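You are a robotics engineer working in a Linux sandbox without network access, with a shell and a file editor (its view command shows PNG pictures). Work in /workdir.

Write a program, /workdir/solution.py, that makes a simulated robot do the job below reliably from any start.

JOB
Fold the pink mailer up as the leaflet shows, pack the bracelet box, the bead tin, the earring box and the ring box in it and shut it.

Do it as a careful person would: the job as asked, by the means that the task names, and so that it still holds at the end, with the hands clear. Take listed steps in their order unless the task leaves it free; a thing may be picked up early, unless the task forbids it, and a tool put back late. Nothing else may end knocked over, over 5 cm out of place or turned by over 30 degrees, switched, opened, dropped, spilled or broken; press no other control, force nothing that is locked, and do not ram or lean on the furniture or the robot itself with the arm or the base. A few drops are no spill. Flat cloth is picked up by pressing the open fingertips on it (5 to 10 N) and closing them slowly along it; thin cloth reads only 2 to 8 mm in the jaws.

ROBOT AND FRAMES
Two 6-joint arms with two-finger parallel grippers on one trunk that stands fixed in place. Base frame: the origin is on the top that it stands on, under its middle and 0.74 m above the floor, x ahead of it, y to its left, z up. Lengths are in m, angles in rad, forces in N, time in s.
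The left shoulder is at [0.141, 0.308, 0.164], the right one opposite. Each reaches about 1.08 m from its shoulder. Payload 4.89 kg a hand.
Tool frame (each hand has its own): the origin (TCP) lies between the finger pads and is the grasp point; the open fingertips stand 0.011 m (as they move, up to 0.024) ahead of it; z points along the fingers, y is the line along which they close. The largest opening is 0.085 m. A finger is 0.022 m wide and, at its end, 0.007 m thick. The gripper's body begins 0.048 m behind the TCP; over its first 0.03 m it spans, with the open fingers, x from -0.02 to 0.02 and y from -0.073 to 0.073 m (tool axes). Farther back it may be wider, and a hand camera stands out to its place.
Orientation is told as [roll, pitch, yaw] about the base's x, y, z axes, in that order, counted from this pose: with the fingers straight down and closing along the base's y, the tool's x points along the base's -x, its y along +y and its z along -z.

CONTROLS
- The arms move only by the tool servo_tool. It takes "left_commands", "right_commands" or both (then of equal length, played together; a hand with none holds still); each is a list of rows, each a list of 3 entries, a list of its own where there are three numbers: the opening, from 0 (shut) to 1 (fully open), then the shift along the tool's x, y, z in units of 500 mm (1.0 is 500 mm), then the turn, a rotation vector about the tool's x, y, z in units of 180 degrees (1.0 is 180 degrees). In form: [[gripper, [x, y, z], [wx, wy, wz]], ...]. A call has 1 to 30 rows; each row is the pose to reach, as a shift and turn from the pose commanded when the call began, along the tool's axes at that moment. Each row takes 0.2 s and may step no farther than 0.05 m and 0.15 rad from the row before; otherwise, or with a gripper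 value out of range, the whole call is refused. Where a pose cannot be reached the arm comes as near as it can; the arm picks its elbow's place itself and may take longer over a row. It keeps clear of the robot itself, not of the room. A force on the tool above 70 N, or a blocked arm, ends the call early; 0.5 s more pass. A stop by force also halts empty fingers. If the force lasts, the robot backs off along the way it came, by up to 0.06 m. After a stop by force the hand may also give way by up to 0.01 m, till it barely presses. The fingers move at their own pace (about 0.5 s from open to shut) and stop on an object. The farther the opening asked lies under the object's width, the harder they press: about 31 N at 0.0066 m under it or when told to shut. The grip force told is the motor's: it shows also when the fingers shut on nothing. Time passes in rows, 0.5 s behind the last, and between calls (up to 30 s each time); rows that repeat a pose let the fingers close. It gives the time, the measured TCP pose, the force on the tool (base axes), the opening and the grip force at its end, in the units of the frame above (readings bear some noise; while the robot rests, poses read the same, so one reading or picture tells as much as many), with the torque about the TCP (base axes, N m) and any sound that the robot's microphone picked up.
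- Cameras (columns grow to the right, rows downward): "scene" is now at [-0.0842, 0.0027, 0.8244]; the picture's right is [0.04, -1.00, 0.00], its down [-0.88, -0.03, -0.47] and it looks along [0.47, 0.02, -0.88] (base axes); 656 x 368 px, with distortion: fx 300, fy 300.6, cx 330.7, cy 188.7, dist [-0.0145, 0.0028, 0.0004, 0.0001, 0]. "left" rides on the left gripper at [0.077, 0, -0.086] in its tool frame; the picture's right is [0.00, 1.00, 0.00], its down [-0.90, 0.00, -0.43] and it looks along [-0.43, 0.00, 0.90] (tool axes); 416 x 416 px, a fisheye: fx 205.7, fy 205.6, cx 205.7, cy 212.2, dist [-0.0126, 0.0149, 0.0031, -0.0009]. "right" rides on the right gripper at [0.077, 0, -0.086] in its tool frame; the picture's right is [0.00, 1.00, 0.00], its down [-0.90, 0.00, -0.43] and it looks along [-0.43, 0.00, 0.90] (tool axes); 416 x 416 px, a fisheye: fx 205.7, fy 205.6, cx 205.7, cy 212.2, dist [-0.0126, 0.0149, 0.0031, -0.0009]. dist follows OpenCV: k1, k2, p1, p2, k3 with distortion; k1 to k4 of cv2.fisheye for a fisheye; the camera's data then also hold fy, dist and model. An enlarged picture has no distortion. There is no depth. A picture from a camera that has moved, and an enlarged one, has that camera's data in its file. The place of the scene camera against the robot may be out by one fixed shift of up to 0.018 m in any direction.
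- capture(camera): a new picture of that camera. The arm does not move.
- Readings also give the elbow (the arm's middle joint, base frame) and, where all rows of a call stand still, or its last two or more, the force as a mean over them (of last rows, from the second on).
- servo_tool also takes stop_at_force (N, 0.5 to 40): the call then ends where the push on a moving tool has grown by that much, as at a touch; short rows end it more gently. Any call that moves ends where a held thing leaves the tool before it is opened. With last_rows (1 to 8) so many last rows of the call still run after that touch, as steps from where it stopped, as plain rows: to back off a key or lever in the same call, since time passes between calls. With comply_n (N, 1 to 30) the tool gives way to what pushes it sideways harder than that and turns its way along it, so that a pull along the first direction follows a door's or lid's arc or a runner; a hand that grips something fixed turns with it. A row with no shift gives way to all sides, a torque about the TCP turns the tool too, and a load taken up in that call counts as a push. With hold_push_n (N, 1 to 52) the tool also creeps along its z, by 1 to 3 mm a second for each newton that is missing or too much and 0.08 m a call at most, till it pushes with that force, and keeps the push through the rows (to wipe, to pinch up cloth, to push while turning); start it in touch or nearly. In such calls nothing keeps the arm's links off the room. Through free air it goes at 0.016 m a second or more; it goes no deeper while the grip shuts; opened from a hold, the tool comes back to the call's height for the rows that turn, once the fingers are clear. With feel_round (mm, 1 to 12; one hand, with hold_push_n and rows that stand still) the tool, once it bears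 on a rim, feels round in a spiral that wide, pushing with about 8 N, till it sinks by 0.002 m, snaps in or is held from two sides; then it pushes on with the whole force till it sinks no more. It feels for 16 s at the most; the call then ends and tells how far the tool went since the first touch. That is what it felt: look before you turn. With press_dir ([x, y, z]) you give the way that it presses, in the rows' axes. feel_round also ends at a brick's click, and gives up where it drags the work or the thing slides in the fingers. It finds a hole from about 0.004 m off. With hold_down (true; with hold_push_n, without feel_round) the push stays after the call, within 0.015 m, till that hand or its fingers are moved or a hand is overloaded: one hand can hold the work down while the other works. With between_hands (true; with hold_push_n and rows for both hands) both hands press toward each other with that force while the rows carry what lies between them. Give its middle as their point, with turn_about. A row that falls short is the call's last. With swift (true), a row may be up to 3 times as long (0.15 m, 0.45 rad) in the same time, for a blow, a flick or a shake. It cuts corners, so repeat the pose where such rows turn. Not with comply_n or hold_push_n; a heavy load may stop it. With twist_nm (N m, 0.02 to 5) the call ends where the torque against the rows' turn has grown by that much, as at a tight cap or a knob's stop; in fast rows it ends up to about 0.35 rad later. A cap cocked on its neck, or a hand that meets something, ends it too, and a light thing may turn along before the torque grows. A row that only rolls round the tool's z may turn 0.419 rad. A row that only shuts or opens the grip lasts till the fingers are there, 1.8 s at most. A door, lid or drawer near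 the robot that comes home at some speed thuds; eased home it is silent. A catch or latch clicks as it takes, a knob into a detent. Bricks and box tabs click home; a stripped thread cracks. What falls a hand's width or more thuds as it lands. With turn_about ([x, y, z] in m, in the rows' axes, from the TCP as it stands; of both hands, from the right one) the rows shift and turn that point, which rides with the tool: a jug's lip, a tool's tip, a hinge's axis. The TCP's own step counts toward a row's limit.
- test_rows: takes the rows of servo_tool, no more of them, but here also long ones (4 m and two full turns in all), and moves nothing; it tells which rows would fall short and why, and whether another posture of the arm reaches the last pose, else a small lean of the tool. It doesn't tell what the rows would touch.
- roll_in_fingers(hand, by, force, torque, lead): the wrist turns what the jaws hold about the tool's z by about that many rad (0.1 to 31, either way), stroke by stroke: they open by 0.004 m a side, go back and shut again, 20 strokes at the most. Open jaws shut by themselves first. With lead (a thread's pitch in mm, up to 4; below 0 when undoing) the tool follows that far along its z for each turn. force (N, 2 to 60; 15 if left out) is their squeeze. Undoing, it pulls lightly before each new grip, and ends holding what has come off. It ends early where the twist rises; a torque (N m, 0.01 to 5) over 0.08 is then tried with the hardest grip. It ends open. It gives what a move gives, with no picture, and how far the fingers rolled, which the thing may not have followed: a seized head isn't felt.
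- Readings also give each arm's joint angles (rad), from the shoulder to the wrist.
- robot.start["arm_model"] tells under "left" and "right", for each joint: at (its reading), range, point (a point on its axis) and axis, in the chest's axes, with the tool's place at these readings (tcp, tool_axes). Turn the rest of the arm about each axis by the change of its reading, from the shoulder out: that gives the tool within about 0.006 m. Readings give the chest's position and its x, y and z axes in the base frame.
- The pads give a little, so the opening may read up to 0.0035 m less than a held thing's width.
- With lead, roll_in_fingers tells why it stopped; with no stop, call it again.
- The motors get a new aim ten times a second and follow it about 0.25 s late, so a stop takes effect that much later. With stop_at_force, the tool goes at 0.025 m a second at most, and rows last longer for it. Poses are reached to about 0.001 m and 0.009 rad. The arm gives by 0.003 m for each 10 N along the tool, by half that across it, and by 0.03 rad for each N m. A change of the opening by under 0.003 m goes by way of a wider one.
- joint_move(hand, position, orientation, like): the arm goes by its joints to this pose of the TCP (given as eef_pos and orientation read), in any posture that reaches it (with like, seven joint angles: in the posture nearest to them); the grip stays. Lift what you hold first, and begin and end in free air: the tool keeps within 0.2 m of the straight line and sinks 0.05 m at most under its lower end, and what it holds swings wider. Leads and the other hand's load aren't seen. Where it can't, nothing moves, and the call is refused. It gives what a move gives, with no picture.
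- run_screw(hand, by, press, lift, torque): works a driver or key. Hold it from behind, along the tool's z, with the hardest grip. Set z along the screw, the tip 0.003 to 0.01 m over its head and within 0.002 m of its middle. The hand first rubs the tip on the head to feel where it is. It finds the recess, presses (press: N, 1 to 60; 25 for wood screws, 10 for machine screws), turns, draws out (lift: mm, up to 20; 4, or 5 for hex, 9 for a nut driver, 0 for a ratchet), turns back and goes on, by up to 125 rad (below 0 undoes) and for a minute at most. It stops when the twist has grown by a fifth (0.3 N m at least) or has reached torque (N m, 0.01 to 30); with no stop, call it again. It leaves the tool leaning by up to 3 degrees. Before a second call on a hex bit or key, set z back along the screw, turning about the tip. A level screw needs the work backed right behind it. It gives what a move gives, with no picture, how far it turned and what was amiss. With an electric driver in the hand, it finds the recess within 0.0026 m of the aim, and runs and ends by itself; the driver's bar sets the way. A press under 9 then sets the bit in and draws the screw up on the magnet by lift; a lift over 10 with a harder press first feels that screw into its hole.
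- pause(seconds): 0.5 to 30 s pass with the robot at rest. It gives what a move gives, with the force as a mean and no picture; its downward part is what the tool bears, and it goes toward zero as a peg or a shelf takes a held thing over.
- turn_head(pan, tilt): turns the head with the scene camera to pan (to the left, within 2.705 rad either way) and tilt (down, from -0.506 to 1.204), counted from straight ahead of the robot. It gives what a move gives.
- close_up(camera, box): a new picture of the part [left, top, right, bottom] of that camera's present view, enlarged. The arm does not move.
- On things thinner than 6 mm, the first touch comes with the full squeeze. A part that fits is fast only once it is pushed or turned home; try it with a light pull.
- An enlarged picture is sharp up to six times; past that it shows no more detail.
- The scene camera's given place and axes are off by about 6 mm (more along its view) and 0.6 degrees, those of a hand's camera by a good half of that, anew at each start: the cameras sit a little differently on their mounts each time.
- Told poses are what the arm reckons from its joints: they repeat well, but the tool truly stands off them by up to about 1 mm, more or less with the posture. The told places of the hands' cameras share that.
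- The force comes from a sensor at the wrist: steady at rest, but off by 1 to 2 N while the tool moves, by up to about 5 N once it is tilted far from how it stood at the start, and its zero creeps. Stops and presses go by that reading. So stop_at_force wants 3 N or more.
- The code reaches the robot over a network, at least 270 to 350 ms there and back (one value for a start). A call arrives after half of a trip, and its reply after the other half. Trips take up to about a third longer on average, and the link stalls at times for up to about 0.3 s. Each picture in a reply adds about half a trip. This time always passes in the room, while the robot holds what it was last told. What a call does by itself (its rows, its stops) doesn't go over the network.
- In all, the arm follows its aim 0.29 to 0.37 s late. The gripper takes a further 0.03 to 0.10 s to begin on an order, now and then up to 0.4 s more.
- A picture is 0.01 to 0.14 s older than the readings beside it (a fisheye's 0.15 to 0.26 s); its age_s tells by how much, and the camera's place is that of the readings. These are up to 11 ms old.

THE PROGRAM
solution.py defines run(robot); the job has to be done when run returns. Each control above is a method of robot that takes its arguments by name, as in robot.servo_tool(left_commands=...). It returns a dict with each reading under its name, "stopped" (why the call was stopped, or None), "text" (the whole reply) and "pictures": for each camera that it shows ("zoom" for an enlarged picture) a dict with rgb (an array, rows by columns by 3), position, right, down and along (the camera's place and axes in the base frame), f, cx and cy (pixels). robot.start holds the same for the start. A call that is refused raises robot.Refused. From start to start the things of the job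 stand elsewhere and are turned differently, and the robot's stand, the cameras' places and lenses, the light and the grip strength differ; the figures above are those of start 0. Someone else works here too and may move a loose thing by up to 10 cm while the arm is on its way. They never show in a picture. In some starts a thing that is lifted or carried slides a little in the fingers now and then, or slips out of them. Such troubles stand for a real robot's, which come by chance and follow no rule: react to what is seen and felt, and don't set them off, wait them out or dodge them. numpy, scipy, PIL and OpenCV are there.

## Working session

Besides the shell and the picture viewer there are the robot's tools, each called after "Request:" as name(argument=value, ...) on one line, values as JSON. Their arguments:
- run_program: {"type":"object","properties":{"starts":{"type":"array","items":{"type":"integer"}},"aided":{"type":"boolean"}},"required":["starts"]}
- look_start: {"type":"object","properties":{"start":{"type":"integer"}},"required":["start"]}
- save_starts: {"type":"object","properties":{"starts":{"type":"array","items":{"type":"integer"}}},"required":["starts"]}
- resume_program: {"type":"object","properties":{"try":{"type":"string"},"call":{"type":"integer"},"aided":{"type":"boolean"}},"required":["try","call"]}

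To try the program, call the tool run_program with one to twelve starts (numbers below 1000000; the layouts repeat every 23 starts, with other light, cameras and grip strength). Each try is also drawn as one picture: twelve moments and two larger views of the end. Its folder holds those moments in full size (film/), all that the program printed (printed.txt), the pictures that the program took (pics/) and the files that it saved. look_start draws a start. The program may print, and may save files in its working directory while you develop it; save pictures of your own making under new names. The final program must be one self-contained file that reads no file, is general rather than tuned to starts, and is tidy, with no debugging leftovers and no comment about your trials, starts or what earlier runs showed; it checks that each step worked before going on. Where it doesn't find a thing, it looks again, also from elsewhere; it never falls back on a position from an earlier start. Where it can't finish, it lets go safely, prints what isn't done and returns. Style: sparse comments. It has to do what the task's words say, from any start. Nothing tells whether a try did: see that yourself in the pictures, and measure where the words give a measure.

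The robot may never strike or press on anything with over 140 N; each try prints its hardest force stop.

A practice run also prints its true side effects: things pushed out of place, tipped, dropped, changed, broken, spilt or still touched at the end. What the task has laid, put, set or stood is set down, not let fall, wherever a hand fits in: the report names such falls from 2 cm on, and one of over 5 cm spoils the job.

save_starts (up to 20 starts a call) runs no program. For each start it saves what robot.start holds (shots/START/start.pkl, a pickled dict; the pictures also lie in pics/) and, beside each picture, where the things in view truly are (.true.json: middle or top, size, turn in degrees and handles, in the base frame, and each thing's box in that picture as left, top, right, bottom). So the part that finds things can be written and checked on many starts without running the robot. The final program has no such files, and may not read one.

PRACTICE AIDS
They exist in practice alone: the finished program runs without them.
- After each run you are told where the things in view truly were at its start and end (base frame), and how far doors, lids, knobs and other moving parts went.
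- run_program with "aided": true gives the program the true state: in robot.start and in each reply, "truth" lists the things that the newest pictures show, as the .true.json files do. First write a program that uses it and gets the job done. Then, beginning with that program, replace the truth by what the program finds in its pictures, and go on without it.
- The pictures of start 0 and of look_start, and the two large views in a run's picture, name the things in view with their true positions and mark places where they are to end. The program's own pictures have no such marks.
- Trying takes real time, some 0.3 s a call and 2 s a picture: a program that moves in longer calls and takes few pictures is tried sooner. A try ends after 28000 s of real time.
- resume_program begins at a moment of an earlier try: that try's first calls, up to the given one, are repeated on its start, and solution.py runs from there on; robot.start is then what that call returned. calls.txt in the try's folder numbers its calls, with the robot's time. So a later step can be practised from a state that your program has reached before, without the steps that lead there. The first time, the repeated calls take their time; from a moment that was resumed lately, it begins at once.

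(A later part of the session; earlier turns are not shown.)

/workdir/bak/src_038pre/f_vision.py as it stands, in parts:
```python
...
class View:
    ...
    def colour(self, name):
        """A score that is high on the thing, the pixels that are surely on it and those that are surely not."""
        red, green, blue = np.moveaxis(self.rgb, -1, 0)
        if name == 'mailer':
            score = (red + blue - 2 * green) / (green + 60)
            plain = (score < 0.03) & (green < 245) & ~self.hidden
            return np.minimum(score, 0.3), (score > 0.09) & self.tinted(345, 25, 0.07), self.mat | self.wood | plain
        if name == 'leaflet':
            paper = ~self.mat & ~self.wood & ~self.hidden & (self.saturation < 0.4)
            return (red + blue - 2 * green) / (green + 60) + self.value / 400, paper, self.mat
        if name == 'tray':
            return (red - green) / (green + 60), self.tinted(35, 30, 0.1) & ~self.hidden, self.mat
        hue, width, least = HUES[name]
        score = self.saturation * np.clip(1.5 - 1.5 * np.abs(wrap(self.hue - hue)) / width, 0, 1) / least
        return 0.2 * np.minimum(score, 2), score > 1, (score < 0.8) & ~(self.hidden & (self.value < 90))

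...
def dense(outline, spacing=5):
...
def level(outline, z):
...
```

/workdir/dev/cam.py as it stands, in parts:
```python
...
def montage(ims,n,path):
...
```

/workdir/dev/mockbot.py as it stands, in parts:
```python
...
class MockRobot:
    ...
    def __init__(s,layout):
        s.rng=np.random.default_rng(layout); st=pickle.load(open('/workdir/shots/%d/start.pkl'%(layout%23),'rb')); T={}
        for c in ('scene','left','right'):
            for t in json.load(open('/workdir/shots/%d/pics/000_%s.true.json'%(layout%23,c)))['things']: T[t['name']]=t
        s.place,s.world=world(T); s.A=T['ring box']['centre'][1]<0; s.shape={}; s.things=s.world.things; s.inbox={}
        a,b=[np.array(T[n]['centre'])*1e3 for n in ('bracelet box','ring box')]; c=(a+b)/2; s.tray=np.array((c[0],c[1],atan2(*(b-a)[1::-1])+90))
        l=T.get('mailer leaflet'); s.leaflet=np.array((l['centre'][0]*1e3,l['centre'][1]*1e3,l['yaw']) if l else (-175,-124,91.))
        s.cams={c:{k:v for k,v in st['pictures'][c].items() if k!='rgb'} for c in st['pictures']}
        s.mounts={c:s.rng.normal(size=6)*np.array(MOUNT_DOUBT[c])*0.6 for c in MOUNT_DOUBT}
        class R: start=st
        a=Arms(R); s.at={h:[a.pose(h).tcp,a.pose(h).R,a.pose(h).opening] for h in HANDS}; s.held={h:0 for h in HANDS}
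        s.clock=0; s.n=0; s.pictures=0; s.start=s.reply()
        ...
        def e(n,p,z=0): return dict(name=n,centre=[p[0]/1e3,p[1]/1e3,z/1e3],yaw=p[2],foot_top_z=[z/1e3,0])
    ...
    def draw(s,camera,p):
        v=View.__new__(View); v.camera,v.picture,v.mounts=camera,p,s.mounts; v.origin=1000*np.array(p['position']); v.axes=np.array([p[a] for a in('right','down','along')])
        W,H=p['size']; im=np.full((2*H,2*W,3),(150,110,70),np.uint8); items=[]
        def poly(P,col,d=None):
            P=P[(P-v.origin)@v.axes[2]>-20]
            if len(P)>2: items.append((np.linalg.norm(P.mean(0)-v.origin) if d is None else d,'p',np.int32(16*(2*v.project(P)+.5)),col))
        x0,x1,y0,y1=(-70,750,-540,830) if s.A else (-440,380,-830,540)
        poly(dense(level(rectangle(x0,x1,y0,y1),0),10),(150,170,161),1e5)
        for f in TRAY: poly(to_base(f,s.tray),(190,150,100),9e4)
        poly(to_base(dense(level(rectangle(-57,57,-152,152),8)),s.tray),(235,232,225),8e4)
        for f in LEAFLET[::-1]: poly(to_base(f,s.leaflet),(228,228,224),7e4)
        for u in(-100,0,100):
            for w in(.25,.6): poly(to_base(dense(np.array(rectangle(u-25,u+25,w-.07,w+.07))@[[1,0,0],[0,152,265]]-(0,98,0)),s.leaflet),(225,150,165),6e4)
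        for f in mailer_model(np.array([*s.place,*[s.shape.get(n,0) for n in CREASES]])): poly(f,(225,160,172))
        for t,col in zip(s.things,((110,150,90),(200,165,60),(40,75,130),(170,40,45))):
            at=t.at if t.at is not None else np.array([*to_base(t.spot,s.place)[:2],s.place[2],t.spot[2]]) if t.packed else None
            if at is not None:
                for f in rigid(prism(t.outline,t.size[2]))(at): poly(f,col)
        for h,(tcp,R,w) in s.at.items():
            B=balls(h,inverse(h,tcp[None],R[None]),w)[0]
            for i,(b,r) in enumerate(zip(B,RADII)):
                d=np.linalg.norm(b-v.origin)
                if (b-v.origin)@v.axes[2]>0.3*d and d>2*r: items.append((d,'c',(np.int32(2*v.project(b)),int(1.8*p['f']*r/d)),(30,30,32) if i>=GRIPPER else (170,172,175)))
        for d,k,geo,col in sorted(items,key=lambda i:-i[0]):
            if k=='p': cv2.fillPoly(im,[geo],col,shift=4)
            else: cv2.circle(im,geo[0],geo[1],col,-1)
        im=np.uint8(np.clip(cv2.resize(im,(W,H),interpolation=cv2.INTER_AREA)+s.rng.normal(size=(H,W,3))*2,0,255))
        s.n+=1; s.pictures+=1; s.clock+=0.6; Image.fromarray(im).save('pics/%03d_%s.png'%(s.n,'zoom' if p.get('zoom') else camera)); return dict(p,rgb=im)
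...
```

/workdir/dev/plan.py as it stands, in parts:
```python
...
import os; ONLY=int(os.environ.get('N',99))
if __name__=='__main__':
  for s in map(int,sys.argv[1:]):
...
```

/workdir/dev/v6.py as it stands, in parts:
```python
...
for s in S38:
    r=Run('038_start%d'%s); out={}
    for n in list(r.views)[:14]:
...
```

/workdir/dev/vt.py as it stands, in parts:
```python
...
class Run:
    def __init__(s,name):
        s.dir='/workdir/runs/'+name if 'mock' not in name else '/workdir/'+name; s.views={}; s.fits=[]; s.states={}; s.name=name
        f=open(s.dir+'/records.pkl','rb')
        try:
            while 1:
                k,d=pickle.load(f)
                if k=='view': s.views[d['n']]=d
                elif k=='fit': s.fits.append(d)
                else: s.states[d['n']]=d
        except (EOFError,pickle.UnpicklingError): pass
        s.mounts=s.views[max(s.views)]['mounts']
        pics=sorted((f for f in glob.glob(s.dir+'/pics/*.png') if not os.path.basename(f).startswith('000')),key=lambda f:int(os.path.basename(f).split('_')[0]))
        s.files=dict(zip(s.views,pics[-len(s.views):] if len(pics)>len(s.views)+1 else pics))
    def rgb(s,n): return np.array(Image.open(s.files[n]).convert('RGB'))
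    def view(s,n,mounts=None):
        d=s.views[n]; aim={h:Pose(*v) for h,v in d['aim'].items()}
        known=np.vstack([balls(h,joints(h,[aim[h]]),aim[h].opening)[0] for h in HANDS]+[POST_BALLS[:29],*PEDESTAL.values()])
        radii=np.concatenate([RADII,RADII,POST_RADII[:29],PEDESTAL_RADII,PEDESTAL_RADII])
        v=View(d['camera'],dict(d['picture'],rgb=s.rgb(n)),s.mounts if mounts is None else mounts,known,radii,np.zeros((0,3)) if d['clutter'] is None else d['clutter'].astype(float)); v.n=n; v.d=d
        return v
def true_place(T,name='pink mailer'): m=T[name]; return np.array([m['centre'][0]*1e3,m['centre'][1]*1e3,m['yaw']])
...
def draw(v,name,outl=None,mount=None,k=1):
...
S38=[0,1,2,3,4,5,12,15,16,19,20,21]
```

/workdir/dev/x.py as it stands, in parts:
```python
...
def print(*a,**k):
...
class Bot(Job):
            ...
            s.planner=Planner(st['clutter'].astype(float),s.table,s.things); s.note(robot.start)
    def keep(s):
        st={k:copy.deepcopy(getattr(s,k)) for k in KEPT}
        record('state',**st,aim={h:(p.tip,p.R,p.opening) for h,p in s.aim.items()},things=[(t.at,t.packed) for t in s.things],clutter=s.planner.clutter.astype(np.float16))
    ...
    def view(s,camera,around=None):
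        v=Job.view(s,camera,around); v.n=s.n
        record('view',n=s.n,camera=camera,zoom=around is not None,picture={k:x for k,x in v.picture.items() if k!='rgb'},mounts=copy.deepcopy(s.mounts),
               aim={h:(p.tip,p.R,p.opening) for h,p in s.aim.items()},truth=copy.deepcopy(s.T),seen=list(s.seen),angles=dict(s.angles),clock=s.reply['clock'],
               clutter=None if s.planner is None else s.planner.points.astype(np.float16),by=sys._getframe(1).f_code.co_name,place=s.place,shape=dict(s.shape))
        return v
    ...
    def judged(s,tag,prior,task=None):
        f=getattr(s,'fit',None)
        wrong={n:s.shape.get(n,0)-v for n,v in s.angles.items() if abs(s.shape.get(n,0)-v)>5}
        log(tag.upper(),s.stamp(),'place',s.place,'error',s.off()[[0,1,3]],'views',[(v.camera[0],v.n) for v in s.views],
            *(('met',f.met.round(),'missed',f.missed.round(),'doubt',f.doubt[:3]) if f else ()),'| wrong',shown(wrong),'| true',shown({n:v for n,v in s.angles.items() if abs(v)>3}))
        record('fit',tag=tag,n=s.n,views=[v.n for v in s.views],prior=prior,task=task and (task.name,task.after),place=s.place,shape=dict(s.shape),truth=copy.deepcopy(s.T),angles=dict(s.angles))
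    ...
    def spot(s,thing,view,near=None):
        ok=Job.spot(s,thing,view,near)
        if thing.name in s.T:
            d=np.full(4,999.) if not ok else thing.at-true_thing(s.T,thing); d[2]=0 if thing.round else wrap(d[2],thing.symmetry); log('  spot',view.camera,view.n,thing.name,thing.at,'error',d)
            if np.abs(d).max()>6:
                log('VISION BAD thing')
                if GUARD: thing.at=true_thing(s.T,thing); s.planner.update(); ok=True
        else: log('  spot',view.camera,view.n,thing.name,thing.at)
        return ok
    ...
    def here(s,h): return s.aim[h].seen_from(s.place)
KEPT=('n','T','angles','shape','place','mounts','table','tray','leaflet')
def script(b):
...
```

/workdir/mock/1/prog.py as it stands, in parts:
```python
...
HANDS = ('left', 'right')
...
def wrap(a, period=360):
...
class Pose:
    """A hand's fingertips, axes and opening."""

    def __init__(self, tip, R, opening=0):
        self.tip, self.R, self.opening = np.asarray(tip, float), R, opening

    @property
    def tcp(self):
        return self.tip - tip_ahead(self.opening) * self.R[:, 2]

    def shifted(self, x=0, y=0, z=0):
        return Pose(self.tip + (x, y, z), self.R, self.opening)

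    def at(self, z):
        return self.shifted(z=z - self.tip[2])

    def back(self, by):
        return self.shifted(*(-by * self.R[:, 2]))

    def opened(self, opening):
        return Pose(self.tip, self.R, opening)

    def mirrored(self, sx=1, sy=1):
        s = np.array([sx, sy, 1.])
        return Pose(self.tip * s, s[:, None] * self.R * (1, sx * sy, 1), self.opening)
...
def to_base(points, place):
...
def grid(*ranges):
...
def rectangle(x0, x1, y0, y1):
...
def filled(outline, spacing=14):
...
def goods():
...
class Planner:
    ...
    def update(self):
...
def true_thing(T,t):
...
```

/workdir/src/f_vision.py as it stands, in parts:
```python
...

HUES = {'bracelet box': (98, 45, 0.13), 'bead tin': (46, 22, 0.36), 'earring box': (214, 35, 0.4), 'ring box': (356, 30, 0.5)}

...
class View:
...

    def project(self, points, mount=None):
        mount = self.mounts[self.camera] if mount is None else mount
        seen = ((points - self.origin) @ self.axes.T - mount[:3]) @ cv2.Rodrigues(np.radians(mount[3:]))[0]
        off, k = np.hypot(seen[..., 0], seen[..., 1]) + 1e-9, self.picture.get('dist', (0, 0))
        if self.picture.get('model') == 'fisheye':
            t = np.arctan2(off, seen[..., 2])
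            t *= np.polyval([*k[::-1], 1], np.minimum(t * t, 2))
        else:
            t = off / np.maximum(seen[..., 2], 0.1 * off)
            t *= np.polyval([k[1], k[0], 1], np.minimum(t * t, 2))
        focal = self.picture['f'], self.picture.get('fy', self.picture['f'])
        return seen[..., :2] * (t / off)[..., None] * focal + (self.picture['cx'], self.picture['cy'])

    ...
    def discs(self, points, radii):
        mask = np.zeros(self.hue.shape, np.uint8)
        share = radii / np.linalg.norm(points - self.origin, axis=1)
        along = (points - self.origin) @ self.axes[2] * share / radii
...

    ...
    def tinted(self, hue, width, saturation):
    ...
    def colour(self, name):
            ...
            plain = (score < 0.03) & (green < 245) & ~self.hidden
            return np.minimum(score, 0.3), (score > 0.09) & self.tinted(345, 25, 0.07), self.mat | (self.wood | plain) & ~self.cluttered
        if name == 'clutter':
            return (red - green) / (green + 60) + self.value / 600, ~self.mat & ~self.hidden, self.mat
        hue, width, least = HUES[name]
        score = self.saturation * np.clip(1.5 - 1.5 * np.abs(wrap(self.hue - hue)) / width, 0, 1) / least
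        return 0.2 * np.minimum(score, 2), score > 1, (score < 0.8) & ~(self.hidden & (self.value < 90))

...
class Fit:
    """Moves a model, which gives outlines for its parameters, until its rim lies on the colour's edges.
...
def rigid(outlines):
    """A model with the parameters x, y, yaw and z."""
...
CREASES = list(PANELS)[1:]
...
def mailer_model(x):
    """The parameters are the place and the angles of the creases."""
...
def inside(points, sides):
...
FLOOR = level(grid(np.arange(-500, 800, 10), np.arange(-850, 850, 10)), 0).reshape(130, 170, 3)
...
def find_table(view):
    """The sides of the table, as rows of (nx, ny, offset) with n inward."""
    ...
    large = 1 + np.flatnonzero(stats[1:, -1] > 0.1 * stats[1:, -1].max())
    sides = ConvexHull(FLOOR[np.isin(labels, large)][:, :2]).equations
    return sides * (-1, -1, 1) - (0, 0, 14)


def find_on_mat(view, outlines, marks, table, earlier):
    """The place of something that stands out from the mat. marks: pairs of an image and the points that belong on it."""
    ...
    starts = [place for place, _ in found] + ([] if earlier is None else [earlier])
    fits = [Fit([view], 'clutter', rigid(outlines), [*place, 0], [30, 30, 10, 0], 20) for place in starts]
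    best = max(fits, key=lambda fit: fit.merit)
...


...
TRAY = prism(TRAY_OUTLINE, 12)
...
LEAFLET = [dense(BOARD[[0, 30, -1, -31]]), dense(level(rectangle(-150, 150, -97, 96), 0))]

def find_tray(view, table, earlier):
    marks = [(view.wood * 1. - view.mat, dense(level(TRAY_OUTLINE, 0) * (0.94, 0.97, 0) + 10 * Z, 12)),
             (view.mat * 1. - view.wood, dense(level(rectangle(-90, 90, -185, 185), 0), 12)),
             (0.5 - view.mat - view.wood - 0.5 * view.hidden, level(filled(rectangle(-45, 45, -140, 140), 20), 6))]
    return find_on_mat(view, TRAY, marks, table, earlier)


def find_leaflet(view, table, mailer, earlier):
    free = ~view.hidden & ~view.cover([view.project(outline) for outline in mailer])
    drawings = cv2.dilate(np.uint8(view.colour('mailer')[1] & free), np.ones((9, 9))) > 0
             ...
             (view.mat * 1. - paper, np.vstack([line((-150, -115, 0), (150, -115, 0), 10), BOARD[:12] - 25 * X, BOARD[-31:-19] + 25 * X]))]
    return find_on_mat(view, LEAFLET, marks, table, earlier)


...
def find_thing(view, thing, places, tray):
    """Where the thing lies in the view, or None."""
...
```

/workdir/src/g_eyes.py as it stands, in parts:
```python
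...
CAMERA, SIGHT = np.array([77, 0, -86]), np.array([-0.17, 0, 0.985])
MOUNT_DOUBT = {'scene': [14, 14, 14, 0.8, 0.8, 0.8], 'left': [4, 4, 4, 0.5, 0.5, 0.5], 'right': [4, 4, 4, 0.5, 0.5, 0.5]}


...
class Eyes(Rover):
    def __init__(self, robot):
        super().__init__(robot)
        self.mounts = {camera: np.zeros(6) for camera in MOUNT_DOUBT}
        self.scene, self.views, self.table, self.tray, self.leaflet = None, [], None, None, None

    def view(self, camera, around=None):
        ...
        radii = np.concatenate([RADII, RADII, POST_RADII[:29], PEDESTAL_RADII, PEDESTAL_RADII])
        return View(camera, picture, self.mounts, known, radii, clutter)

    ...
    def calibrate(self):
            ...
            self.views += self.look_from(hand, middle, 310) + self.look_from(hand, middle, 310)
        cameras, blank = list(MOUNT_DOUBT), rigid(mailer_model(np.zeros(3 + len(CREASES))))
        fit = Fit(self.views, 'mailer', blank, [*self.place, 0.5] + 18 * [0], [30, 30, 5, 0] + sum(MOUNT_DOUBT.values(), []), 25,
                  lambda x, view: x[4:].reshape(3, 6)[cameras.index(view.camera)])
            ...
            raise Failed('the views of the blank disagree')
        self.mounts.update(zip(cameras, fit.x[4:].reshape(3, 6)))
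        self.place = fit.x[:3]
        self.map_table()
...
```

```bash
cd /workdir; python3 - <<'EOF'
p='src/f_vision.py'; s=open(p).read()
a=s.index("HUES = {"); b=s.index("    def project(self")
s=s[:a]+'''HUES = {'bracelet box': (108, 48, 0.1), 'bead tin': (46, 22, 0.33), 'earring box': (216, 40, 0.18), 'ring box': (358, 30, 0.29)}
MAT_COLOUR = np.float32([0.88, 1, 0.95])
ROUND_THE_STAND = level(grid(np.arange(-40, 340, 8), np.arange(-450, 450, 8)), 0)


class Camera:
    """What is learnt about a camera. mount: a shift and a turn in its own axes that correct its told place."""

    def __init__(self, name, doubt):
        self.name, self.doubt, self.mount, self.gain = name, doubt, np.zeros(6), None


class View:
    """A picture, with the robot's balls and the points of the clutter that may show in it."""

    def __init__(self, camera, picture, robot, radii, clutter):
        self.camera, self.picture = camera, picture
        self.origin = 1000 * np.array(picture['position'])
        self.axes = np.array([picture[axis] for axis in ('right', 'down', 'along')])
        rgb = cv2.GaussianBlur(np.float32(picture['rgb']), (0, 0), 0.8) + 1
        self.size = np.array(rgb.shape[1::-1])
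        self.hidden = self.discs(robot, radii) | (cv2.erode(rgb.max(2), np.ones((5, 5))) < 14)
        self.cluttered = self.discs(clutter, np.full(len(clutter), 11))
        self.rgb = self.balanced(rgb)
        self.hue, self.saturation, self.value = cv2.split(cv2.cvtColor(self.rgb, cv2.COLOR_RGB2HSV))
        self.mat = self.tinted(150, 50, 0.05) & (self.saturation < 0.33)
        self.wood = self.tinted(32, 20, 0.22)
        self.colours, self.rims = {}, {}

    def balanced(self, rgb):
        """Takes out the camera's colour cast, which is learnt from the green mat in its first picture."""
        if self.camera.gain is None:
            pixels = self.project(ROUND_THE_STAND)
            u, v = np.rint(pixels[self.at(~self.hidden & (rgb.max(2) < 250), pixels)]).astype(int).T
            if len(u) < 200:
                return rgb
            tints = rgb[v, u] / rgb[v, u, 1:2]
            self.camera.gain = MAT_COLOUR / np.median(tints[np.abs(tints[:, 0] - np.percentile(tints[:, 0], 25)) < 0.05], 0)
        return rgb * (1 + (self.camera.gain - 1) * np.clip((256 - rgb) / 30, 0, 1))

'''+s[b:]
s=s.replace("mount = self.mounts[self.camera] if mount is None else mount","mount = self.camera.mount if mount is None else mount")
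s=s.replace("mask = np.zeros(self.hue.shape, np.uint8)","mask = np.zeros(self.size[::-1], np.uint8)")
s=s.replace("        self.colours, self.rims = {}, {}\n","        self.colour, self.edges = functools.cache(self.colour), functools.cache(self.edges)\n")
s=s.replace("""        if name == 'clutter':
""","""        if name == 'tray':
            return (red - green) / (green + 60), self.wood, self.mat
        if name == 'leaflet':
""")
s=s.replace("return 0.2 * np.minimum(score, 2), score > 1, (score < 0.8) & ~(self.hidden & (self.value < 90))","return 0.2 * np.minimum(score, 2), (score > 1) & ~self.hidden, (score < 0.8) & ~(self.hidden & (self.value < 90))")
s=s.replace("def find_on_mat(view, outlines, marks, table, earlier):","def find_on_mat(view, name, outlines, marks, table, earlier):").replace("Fit([view], 'clutter', rigid","Fit([view], name, rigid")
a=s.index("def find_tray"); b=s.index("def find_leaflet")
s=s[:a]+'''def find_tray(view, table, earlier):
    strips = cv2.morphologyEx(np.uint8(view.wood), cv2.MORPH_TOPHAT, np.ones((9, 9)))
    marks = [(2 * cv2.GaussianBlur(np.float32(cv2.dilate(strips, np.ones((5, 5)))), (0, 0), 2), dense(level(rectangle(-61, 61, -156, 156), 12), 12)),
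             (view.mat - 0.5 * ~view.hidden, dense(level(rectangle(-95, 95, -190, 190), 0), 16)),
             (0.5 - view.mat - view.wood - 0.5 * view.hidden, level(filled(rectangle(-45, 45, -140, 140), 20), 6))]
    return find_on_mat(view, 'tray', TRAY, marks, table, earlier)


'''+s[b:]
s=s.replace("find_on_mat(view, LEAFLET, marks","find_on_mat(view, 'leaflet', LEAFLET, marks")
open(p,'w').write(s)

p='src/g_eyes.py'; s=open(p).read()
s=s.replace("""MOUNT_DOUBT = {'scene': [14, 14, 14, 0.8, 0.8, 0.8], 'left': [4, 4, 4, 0.5, 0.5, 0.5], 'right': [4, 4, 4, 0.5, 0.5, 0.5]}
""","")
s=s.replace("self.mounts = {camera: np.zeros(6) for camera in MOUNT_DOUBT}","self.cameras = {hand: Camera(hand, 3 * [4] + 3 * [0.5]) for hand in HANDS}\n        self.cameras['scene'] = Camera('scene', 3 * [14] + 3 * [0.8])")
s=s.replace("return View(camera, picture, self.mounts, known, radii, clutter)","return View(self.cameras[camera], picture, known, radii, clutter)")
s=s.replace("cameras, blank = list(MOUNT_DOUBT), rigid","cameras, blank = list(self.cameras.values()), rigid")
s=s.replace("sum(MOUNT_DOUBT.values(), [])","[d for c in cameras for d in c.doubt]")
s=s.replace("        self.mounts.update(zip(cameras, fit.x[4:].reshape(3, 6)))\n","        for camera, mount in zip(cameras, fit.x[4:].reshape(3, 6)):\n            camera.mount = mount\n")
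open(p,'w').write(s)

p='dev/x.py'; s=open(p).read()
s=s.replace("mounts=copy.deepcopy(s.mounts)","mounts=s.mounts,gains=s.gains").replace("v.camera[0]","v.camera.name[0]").replace("view.camera,view.n","view.camera.name,view.n")
s=s.replace("    def keep(s):","""    @property
    def mounts(s): return {n:c.mount for n,c in s.cameras.items()}
    @mounts.setter
    def mounts(s,m):
        for n,c in s.cameras.items(): c.mount=m[n]
    @property
    def gains(s): return {n:c.gain for n,c in s.cameras.items()}
    @gains.setter
    def gains(s,m):
        for n,c in s.cameras.items(): c.gain=m[n]
    def keep(s):""").replace("'mounts','table'","'mounts','gains','table'")
open(p,'w').write(s)
p='dev/mockbot.py'; s=open(p).read()
s=s.replace("s.mounts={c:s.rng.normal(size=6)*np.array(MOUNT_DOUBT[c])*0.6 for c in MOUNT_DOUBT}","s.mounts={c:s.rng.normal(size=6)*np.array(3*[d]+3*[.5])*0.6 for c,d in (('scene',10),('left',4),('right',4))}")
s=s.replace("v.camera,v.picture,v.mounts=camera,p,s.mounts;","v.camera,v.picture=Camera(camera,0),p; v.camera.mount=s.mounts[camera];")
open(p,'w').write(s)
p='dev/vt.py'; s=open(p).read()
s=s.replace("        s.mounts=s.views[max(s.views)]['mounts']\n","""        s.cameras={c:Camera(c,3*[14]+3*[.8] if c=='scene' else 3*[4]+3*[.5]) for c in ('left','right','scene')}
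        last=s.views[max(s.views)]
        for c in s.cameras: s.cameras[c].mount=last['mounts'][c]; s.cameras[c].gain=last.get('gains',{}).get(c)
""").replace("def view(s,n,mounts=None):","def view(s,n):").replace("View(d['camera'],dict(d['picture'],rgb=s.rgb(n)),s.mounts if mounts is None else mounts,known","View(s.cameras[d['camera']],dict(d['picture'],rgb=s.rgb(n)),known")
open(p,'w').write(s)
EOF
cat > dev/v7.py <<'EOF'
"""calibration, tray, leaflet, things on run 038"""
from vt import *
def calibrate(r,f):
    for c in r.cameras.values(): c.mount=np.zeros(6)
    views=[r.view(n) for n in f['views']]; cams=list(r.cameras.values()); blank=rigid(mailer_model(np.zeros(3+len(CREASES))))
    fit=Fit(views,'mailer',blank,[*f['prior'][0],.5]+18*[0],[30,30,5,0]+[d for c in cams for d in c.doubt],25,lambda x,v:x[4:].reshape(3,6)[cams.index(v.camera)])
    for c,m in zip(cams,fit.x[4:].reshape(3,6)): c.mount=m
    return views,fit
if __name__=='__main__':
  for s in map(int,sys.argv[1:]) if sys.argv[1:] else S38:
    r=Run('038_start%d'%s); scene=r.view(min(r.views)); f=r.fits[0]; T=r.views[max(r.views)]['truth']
    views,fit=calibrate(r,f); d=fit.x[:3]-true_place(T); d[2]=wrap(d[2])
    table=find_table(scene); tray=find_tray(scene,table,None); leaf=find_leaflet(scene,table,mailer_model([*fit.x[:3]]+[0]*len(CREASES)),None)
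    a,b=[np.array(T[n]['centre'])*1e3 for n in ('bracelet box','ring box')]
    out=''
    for n,v in ((n,r.view(n)) for n,d_ in r.views.items() if d_['by'] in('views','script')):
        for t in goods():
            at=true_thing(T,t); px=v.project(to_base(level(t.outline,20),at))
            if (px.min(0)<0).any() or (px.max(0)>v.size-1).any() or v.at(v.hidden,px).mean()>0.3: continue
            places=grid(np.arange(-500,800,5),np.arange(-850,850,5)); places=places[(inside(places,table)>0)&(np.hypot(*(places-at[:2]).T)<160)]
            x=find_thing(v,t,places,tray); e=np.full(4,99.) if x is None else x-at; e[2]=0 if t.round else wrap(e[2],t.symmetry)
            if np.abs(e).max()>3.5: out+=' %s%d-%s%s'%(v.camera.name[0],n,t.name[:2],e.round())
    print(s,'cal',d,fit.agrees,(100*fit.missed/fit.met).round(),'tray',(tray[:2]-(a+b)[:2]/2).round(),'leaf',leaf.round(),out,flush=True)
EOF
dev/py dev/v7.py
```

```text
0 cal [0.1 0.4 0.1] True [ 5. 10.  4.  1.  5.] tray [-3. -1.] leaf [-194. -165.   76.]  r25-ri[ 3.  2. -5.  0.]
1 cal [-2.1  0.6 -0. ] True [9. 1. 0. 6. 6.] tray [2. 3.] leaf [495. 177. 281.]  l25-ea[-3.  1.  6. -0.] l25-ri[-5. -1.  6. -0.] l33-br[ 9. -2. 18.  0.]
2 cal [-0.5 -0.2 -0. ] True [8. 0. 0. 0. 1.] tray [-0. -5.] leaf [-186. -144.   94.]  s21-br[-10. -14. -41.  -0.] l23-ea[-1. -0. -6. -0.] l23-ri[-1.  1. -4. -0.] l35-br[  8. -21. -89.  -0.]
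3 cal [-0.8 -1.1 -0.5] True [9. 1. 2. 0. 0.] tray [-3.  5.] leaf [498. 153. 270.]  l26-ri[ 2. -4.  6.  0.]
4 cal [-0.8 -1.2 -0. ] True [5. 0. 0. 8. 3.] tray [-3. -2.] leaf [-189. -121.   82.]  s21-ea[ 2. -4. -1. -0.] l23-ea[-0. -1. -4. -0.] r31-ea[ 1. -0.  4. -0.]
5 cal [ 0.2 -0.9  0.3] True [14.  5.  4.  0.  5.] tray [-3.  2.] leaf [495. 130. 260.]  l25-ri[ 1.  0. -4.  0.]
12 cal [ 0.1  0.9 -0.5] True [ 6.  3.  2.  2. 14.] tray [-2.  1.] leaf [-174. -121.   91.]  l24-ri[1. 1. 7. 0.] r29-ea[-1.  4. -3. -0.] r31-ea[ 0.  4.  0. -0.] r33-ea[-0.  3.  4. -0.]
15 cal [-0.2  0.4 -0.4] True [28.  0.  2.  2.  2.] tray [-7.  1.] leaf [478. 171. 269.]  s22-br[ 99.  99. -81.  99.]
16 cal [-0.1  0.5  0.2] True [ 9.  3. 10.  2.  4.] tray [-3. -7.] leaf [-167. -180.   91.]  s37-be[-4. -2.  0.  0.] r41-br[ 99.  99. -81.  99.] r41-be[99. 99.  0. 99.] l45-br[ 99.  99. -81.  99.] l45-be[99. 99.  0. 99.] l45-ea[-0. -2.  4. -0.] l47-br[-39.  -7.  83.  -0.] l47-be[99. 99.  0. 99.] l51-br[-37.  -7.  88.  -0.] l51-be[99. 99.  0. 99.] l51-ea[-1. -0.  4. -0.]
19 cal [-0.3 -1.  -0.4] True [1. 6. 1. 0. 3.] tray [ 2. -5.] leaf [-175. -176.   93.]  r25-ri[ 1.  1. -5.  0.] l30-br[-15. -15. -88.  -0.]
20 cal [0.1 0.5 0.1] False [ 14. 178.  14.   1.   3.] tray [-3.  0.] leaf [483. 178. 266.] 
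21 cal [-0.8 -0.4  0. ] True [16. 33.  2.  2.  8.] tray [2. 2.] leaf [459. 129. 262.]  s20-ea[ 1.  1. -4. -0.] l34-be[14. -1.  0.  0.]
```

```bash
cd /workdir; cat > dev/v8.py <<'EOF'
from v7 import *
ims=[]
for s,ks in ((20,(1,2)),(21,(1,)),(15,(0,))):
    r=Run('038_start%d'%s); r.view(min(r.views)); views,fit=calibrate(r,r.fits[0])
    for k in ks: ims.append(draw(views[k],'mailer',mailer_model([*fit.x[:3]]+[0]*len(CREASES))[:1],k=1 if k==0 else 1.4))
montage(ims,2,'m1.png')
EOF
dev/py dev/v8.py
```

```text
(no output)
```

View /workdir/m1.png

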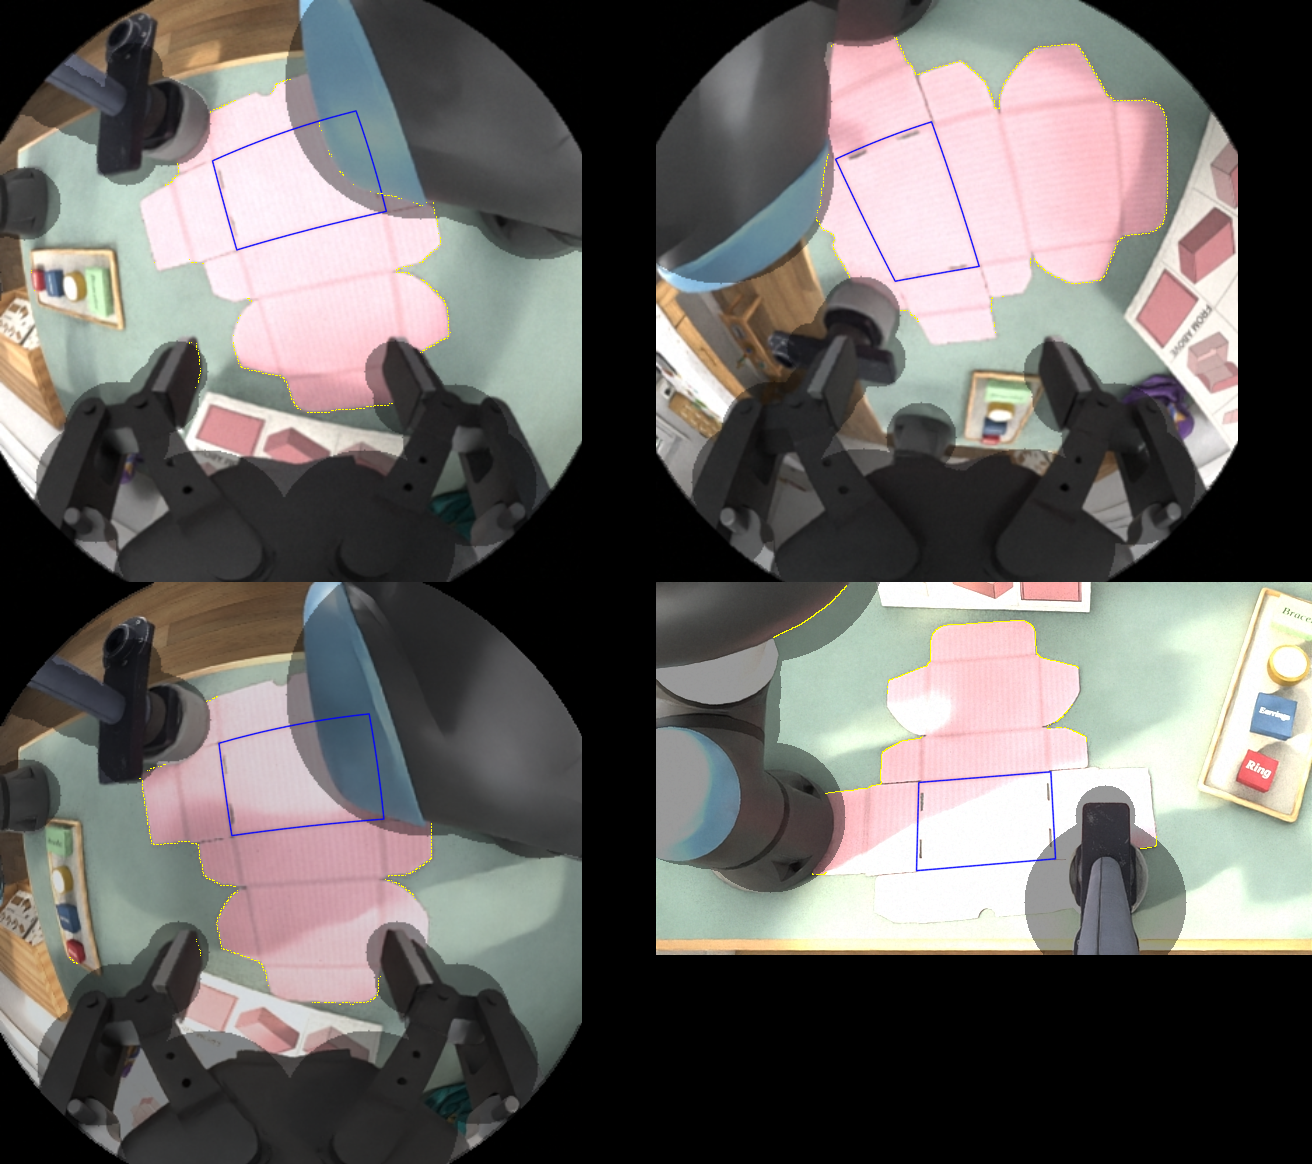

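```bash
cd /workdir; python3 - <<'EOF'
p='src/f_vision.py'; s=open(p).read()
s=s.replace("self.mat = self.tinted(150, 50, 0.05) & (self.saturation < 0.33)","self.mat = self.tinted(140, 45, 0.05) & (self.saturation < 0.33)")
s=s.replace("""            return np.minimum(score, 0.3), (score > 0.09) & self.tinted(345, 25, 0.07), self.mat | (self.wood | plain) & ~self.cluttered
""","""            pink = (score > 0.09) & self.tinted(340, 30, 0.07) & ~(self.hidden & (self.value < 110))
            glaring = (score > -0.015) & (self.value > 225) & ~self.wood & ~self.hidden & ~self.cluttered & self.cluttered.any()
            return np.minimum(score, 0.3), pink | glaring, self.mat | (self.wood | plain & ~glaring) & ~self.cluttered
""")
s=s.replace("""    sides = ConvexHull(FLOOR[np.isin(labels, large)][:, :2]).equations
    return sides * (-1, -1, 1) - (0, 0, 14)
""","""    corners = cv2.boxPoints(cv2.minAreaRect(np.float32(FLOOR[np.isin(labels, large)][:, :2])))
    return ConvexHull(corners).equations * (-1, -1, 1) - (0, 0, 14)
""")
open(p,'w').write(s)
p='dev/v7.py'; s=open(p).read()
s=s.replace("print(s,'cal'","print(s,table[:,2].round(),'cal'").replace("if np.abs(e).max()>3.5","if np.abs(e*(1,1,.5,1)).max()>3.5")
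open(p,'w').write(s)
EOF
dev/py dev/v7.py; dev/py dev/v8.py
```

```text
0 [-814. -374. -234. -524.] cal [0.1 0.6 0.1] True [6. 6. 6. 0. 3.] tray [-2. -1.] leaf [-194. -164.   76.] 
1 [ -74. -524. -814. -724.] cal [-2.   0.6 -0.1] True [0. 0. 0. 4. 1.] tray [2. 3.] leaf [495. 177. 281.]  l25-ri[-5. -1.  6. -0.] l33-br[20.  3.  0.  0.]
2 [-814. -374. -254. -524.] cal [-0.5 -0.2 -0. ] True [ 7.  5. 16.  0.  2.] tray [-0. -5.] leaf [-186. -144.   94.]  s21-br[-10. -14. -41.  -0.] l35-br[  8. -21. -89.  -0.]
3 [-514. -724.  -74. -824.] cal [-0.9 -1.1 -0.5] True [ 9.  1.  0.  8. 12.] tray [-3.  5.] leaf [498. 153. 270.] 
4 [-824. -374. -324. -524.] cal [-0.7 -1.2 -0. ] True [4. 0. 1. 6. 3.] tray [-3. -2.] leaf [-189. -121.   82.]  s21-ea[ 2. -4. -2. -0.]
5 [-524. -724.  -74. -824.] cal [ 0.2 -0.9  0.3] True [7. 3. 2. 1. 7.] tray [-3.  2.] leaf [495. 130. 260.] 
12 [-814. -374. -224. -524.] cal [ 0.2  1.1 -0.3] True [3. 1. 1. 1. 4.] tray [-2.  1.] leaf [-174. -122.   91.]  r29-ea[-1.  4. -4. -0.] r31-ea[ 0.  4.  0. -0.]
15 [-514. -724.  -74. -814.] cal [-0.2  0.4 -0.3] True [22.  0.  1.  2.  1.] tray [-6.  3.] leaf [478. 172. 269.]  s22-br[ 99.  99. -81.  99.]
16 [-529. -369. -327. -818.] cal [-0.2  0.7  0.2] True [ 8. 29. 25.  1.  2.] tray [-2. -5.] leaf [-167. -180.   91.]  r41-be[-4. -0.  0. -0.]
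19 [-814. -374. -314. -524.] cal [-0.2 -0.9 -0.5] True [ 1. 36.  4.  0.  4.] tray [ 3. -5.] leaf [-175. -176.   93.]  l30-br[-15. -15. -88.  -0.]
20 [-514. -724.  -74. -824.] cal [0.3 0.3 0. ] True [13. 23. 10.  3.  2.] tray [-3.  0.] leaf [484. 178. 266.] 
21 [ -74. -514. -824. -724.] cal [-1.1 -0.4  0. ] True [12.  3.  2.  0.  0.] tray [2. 3.] leaf [459. 129. 262.]  l34-br[ 5. -3.  3.  0.] l34-be[13. -1.  0.  0.]
```

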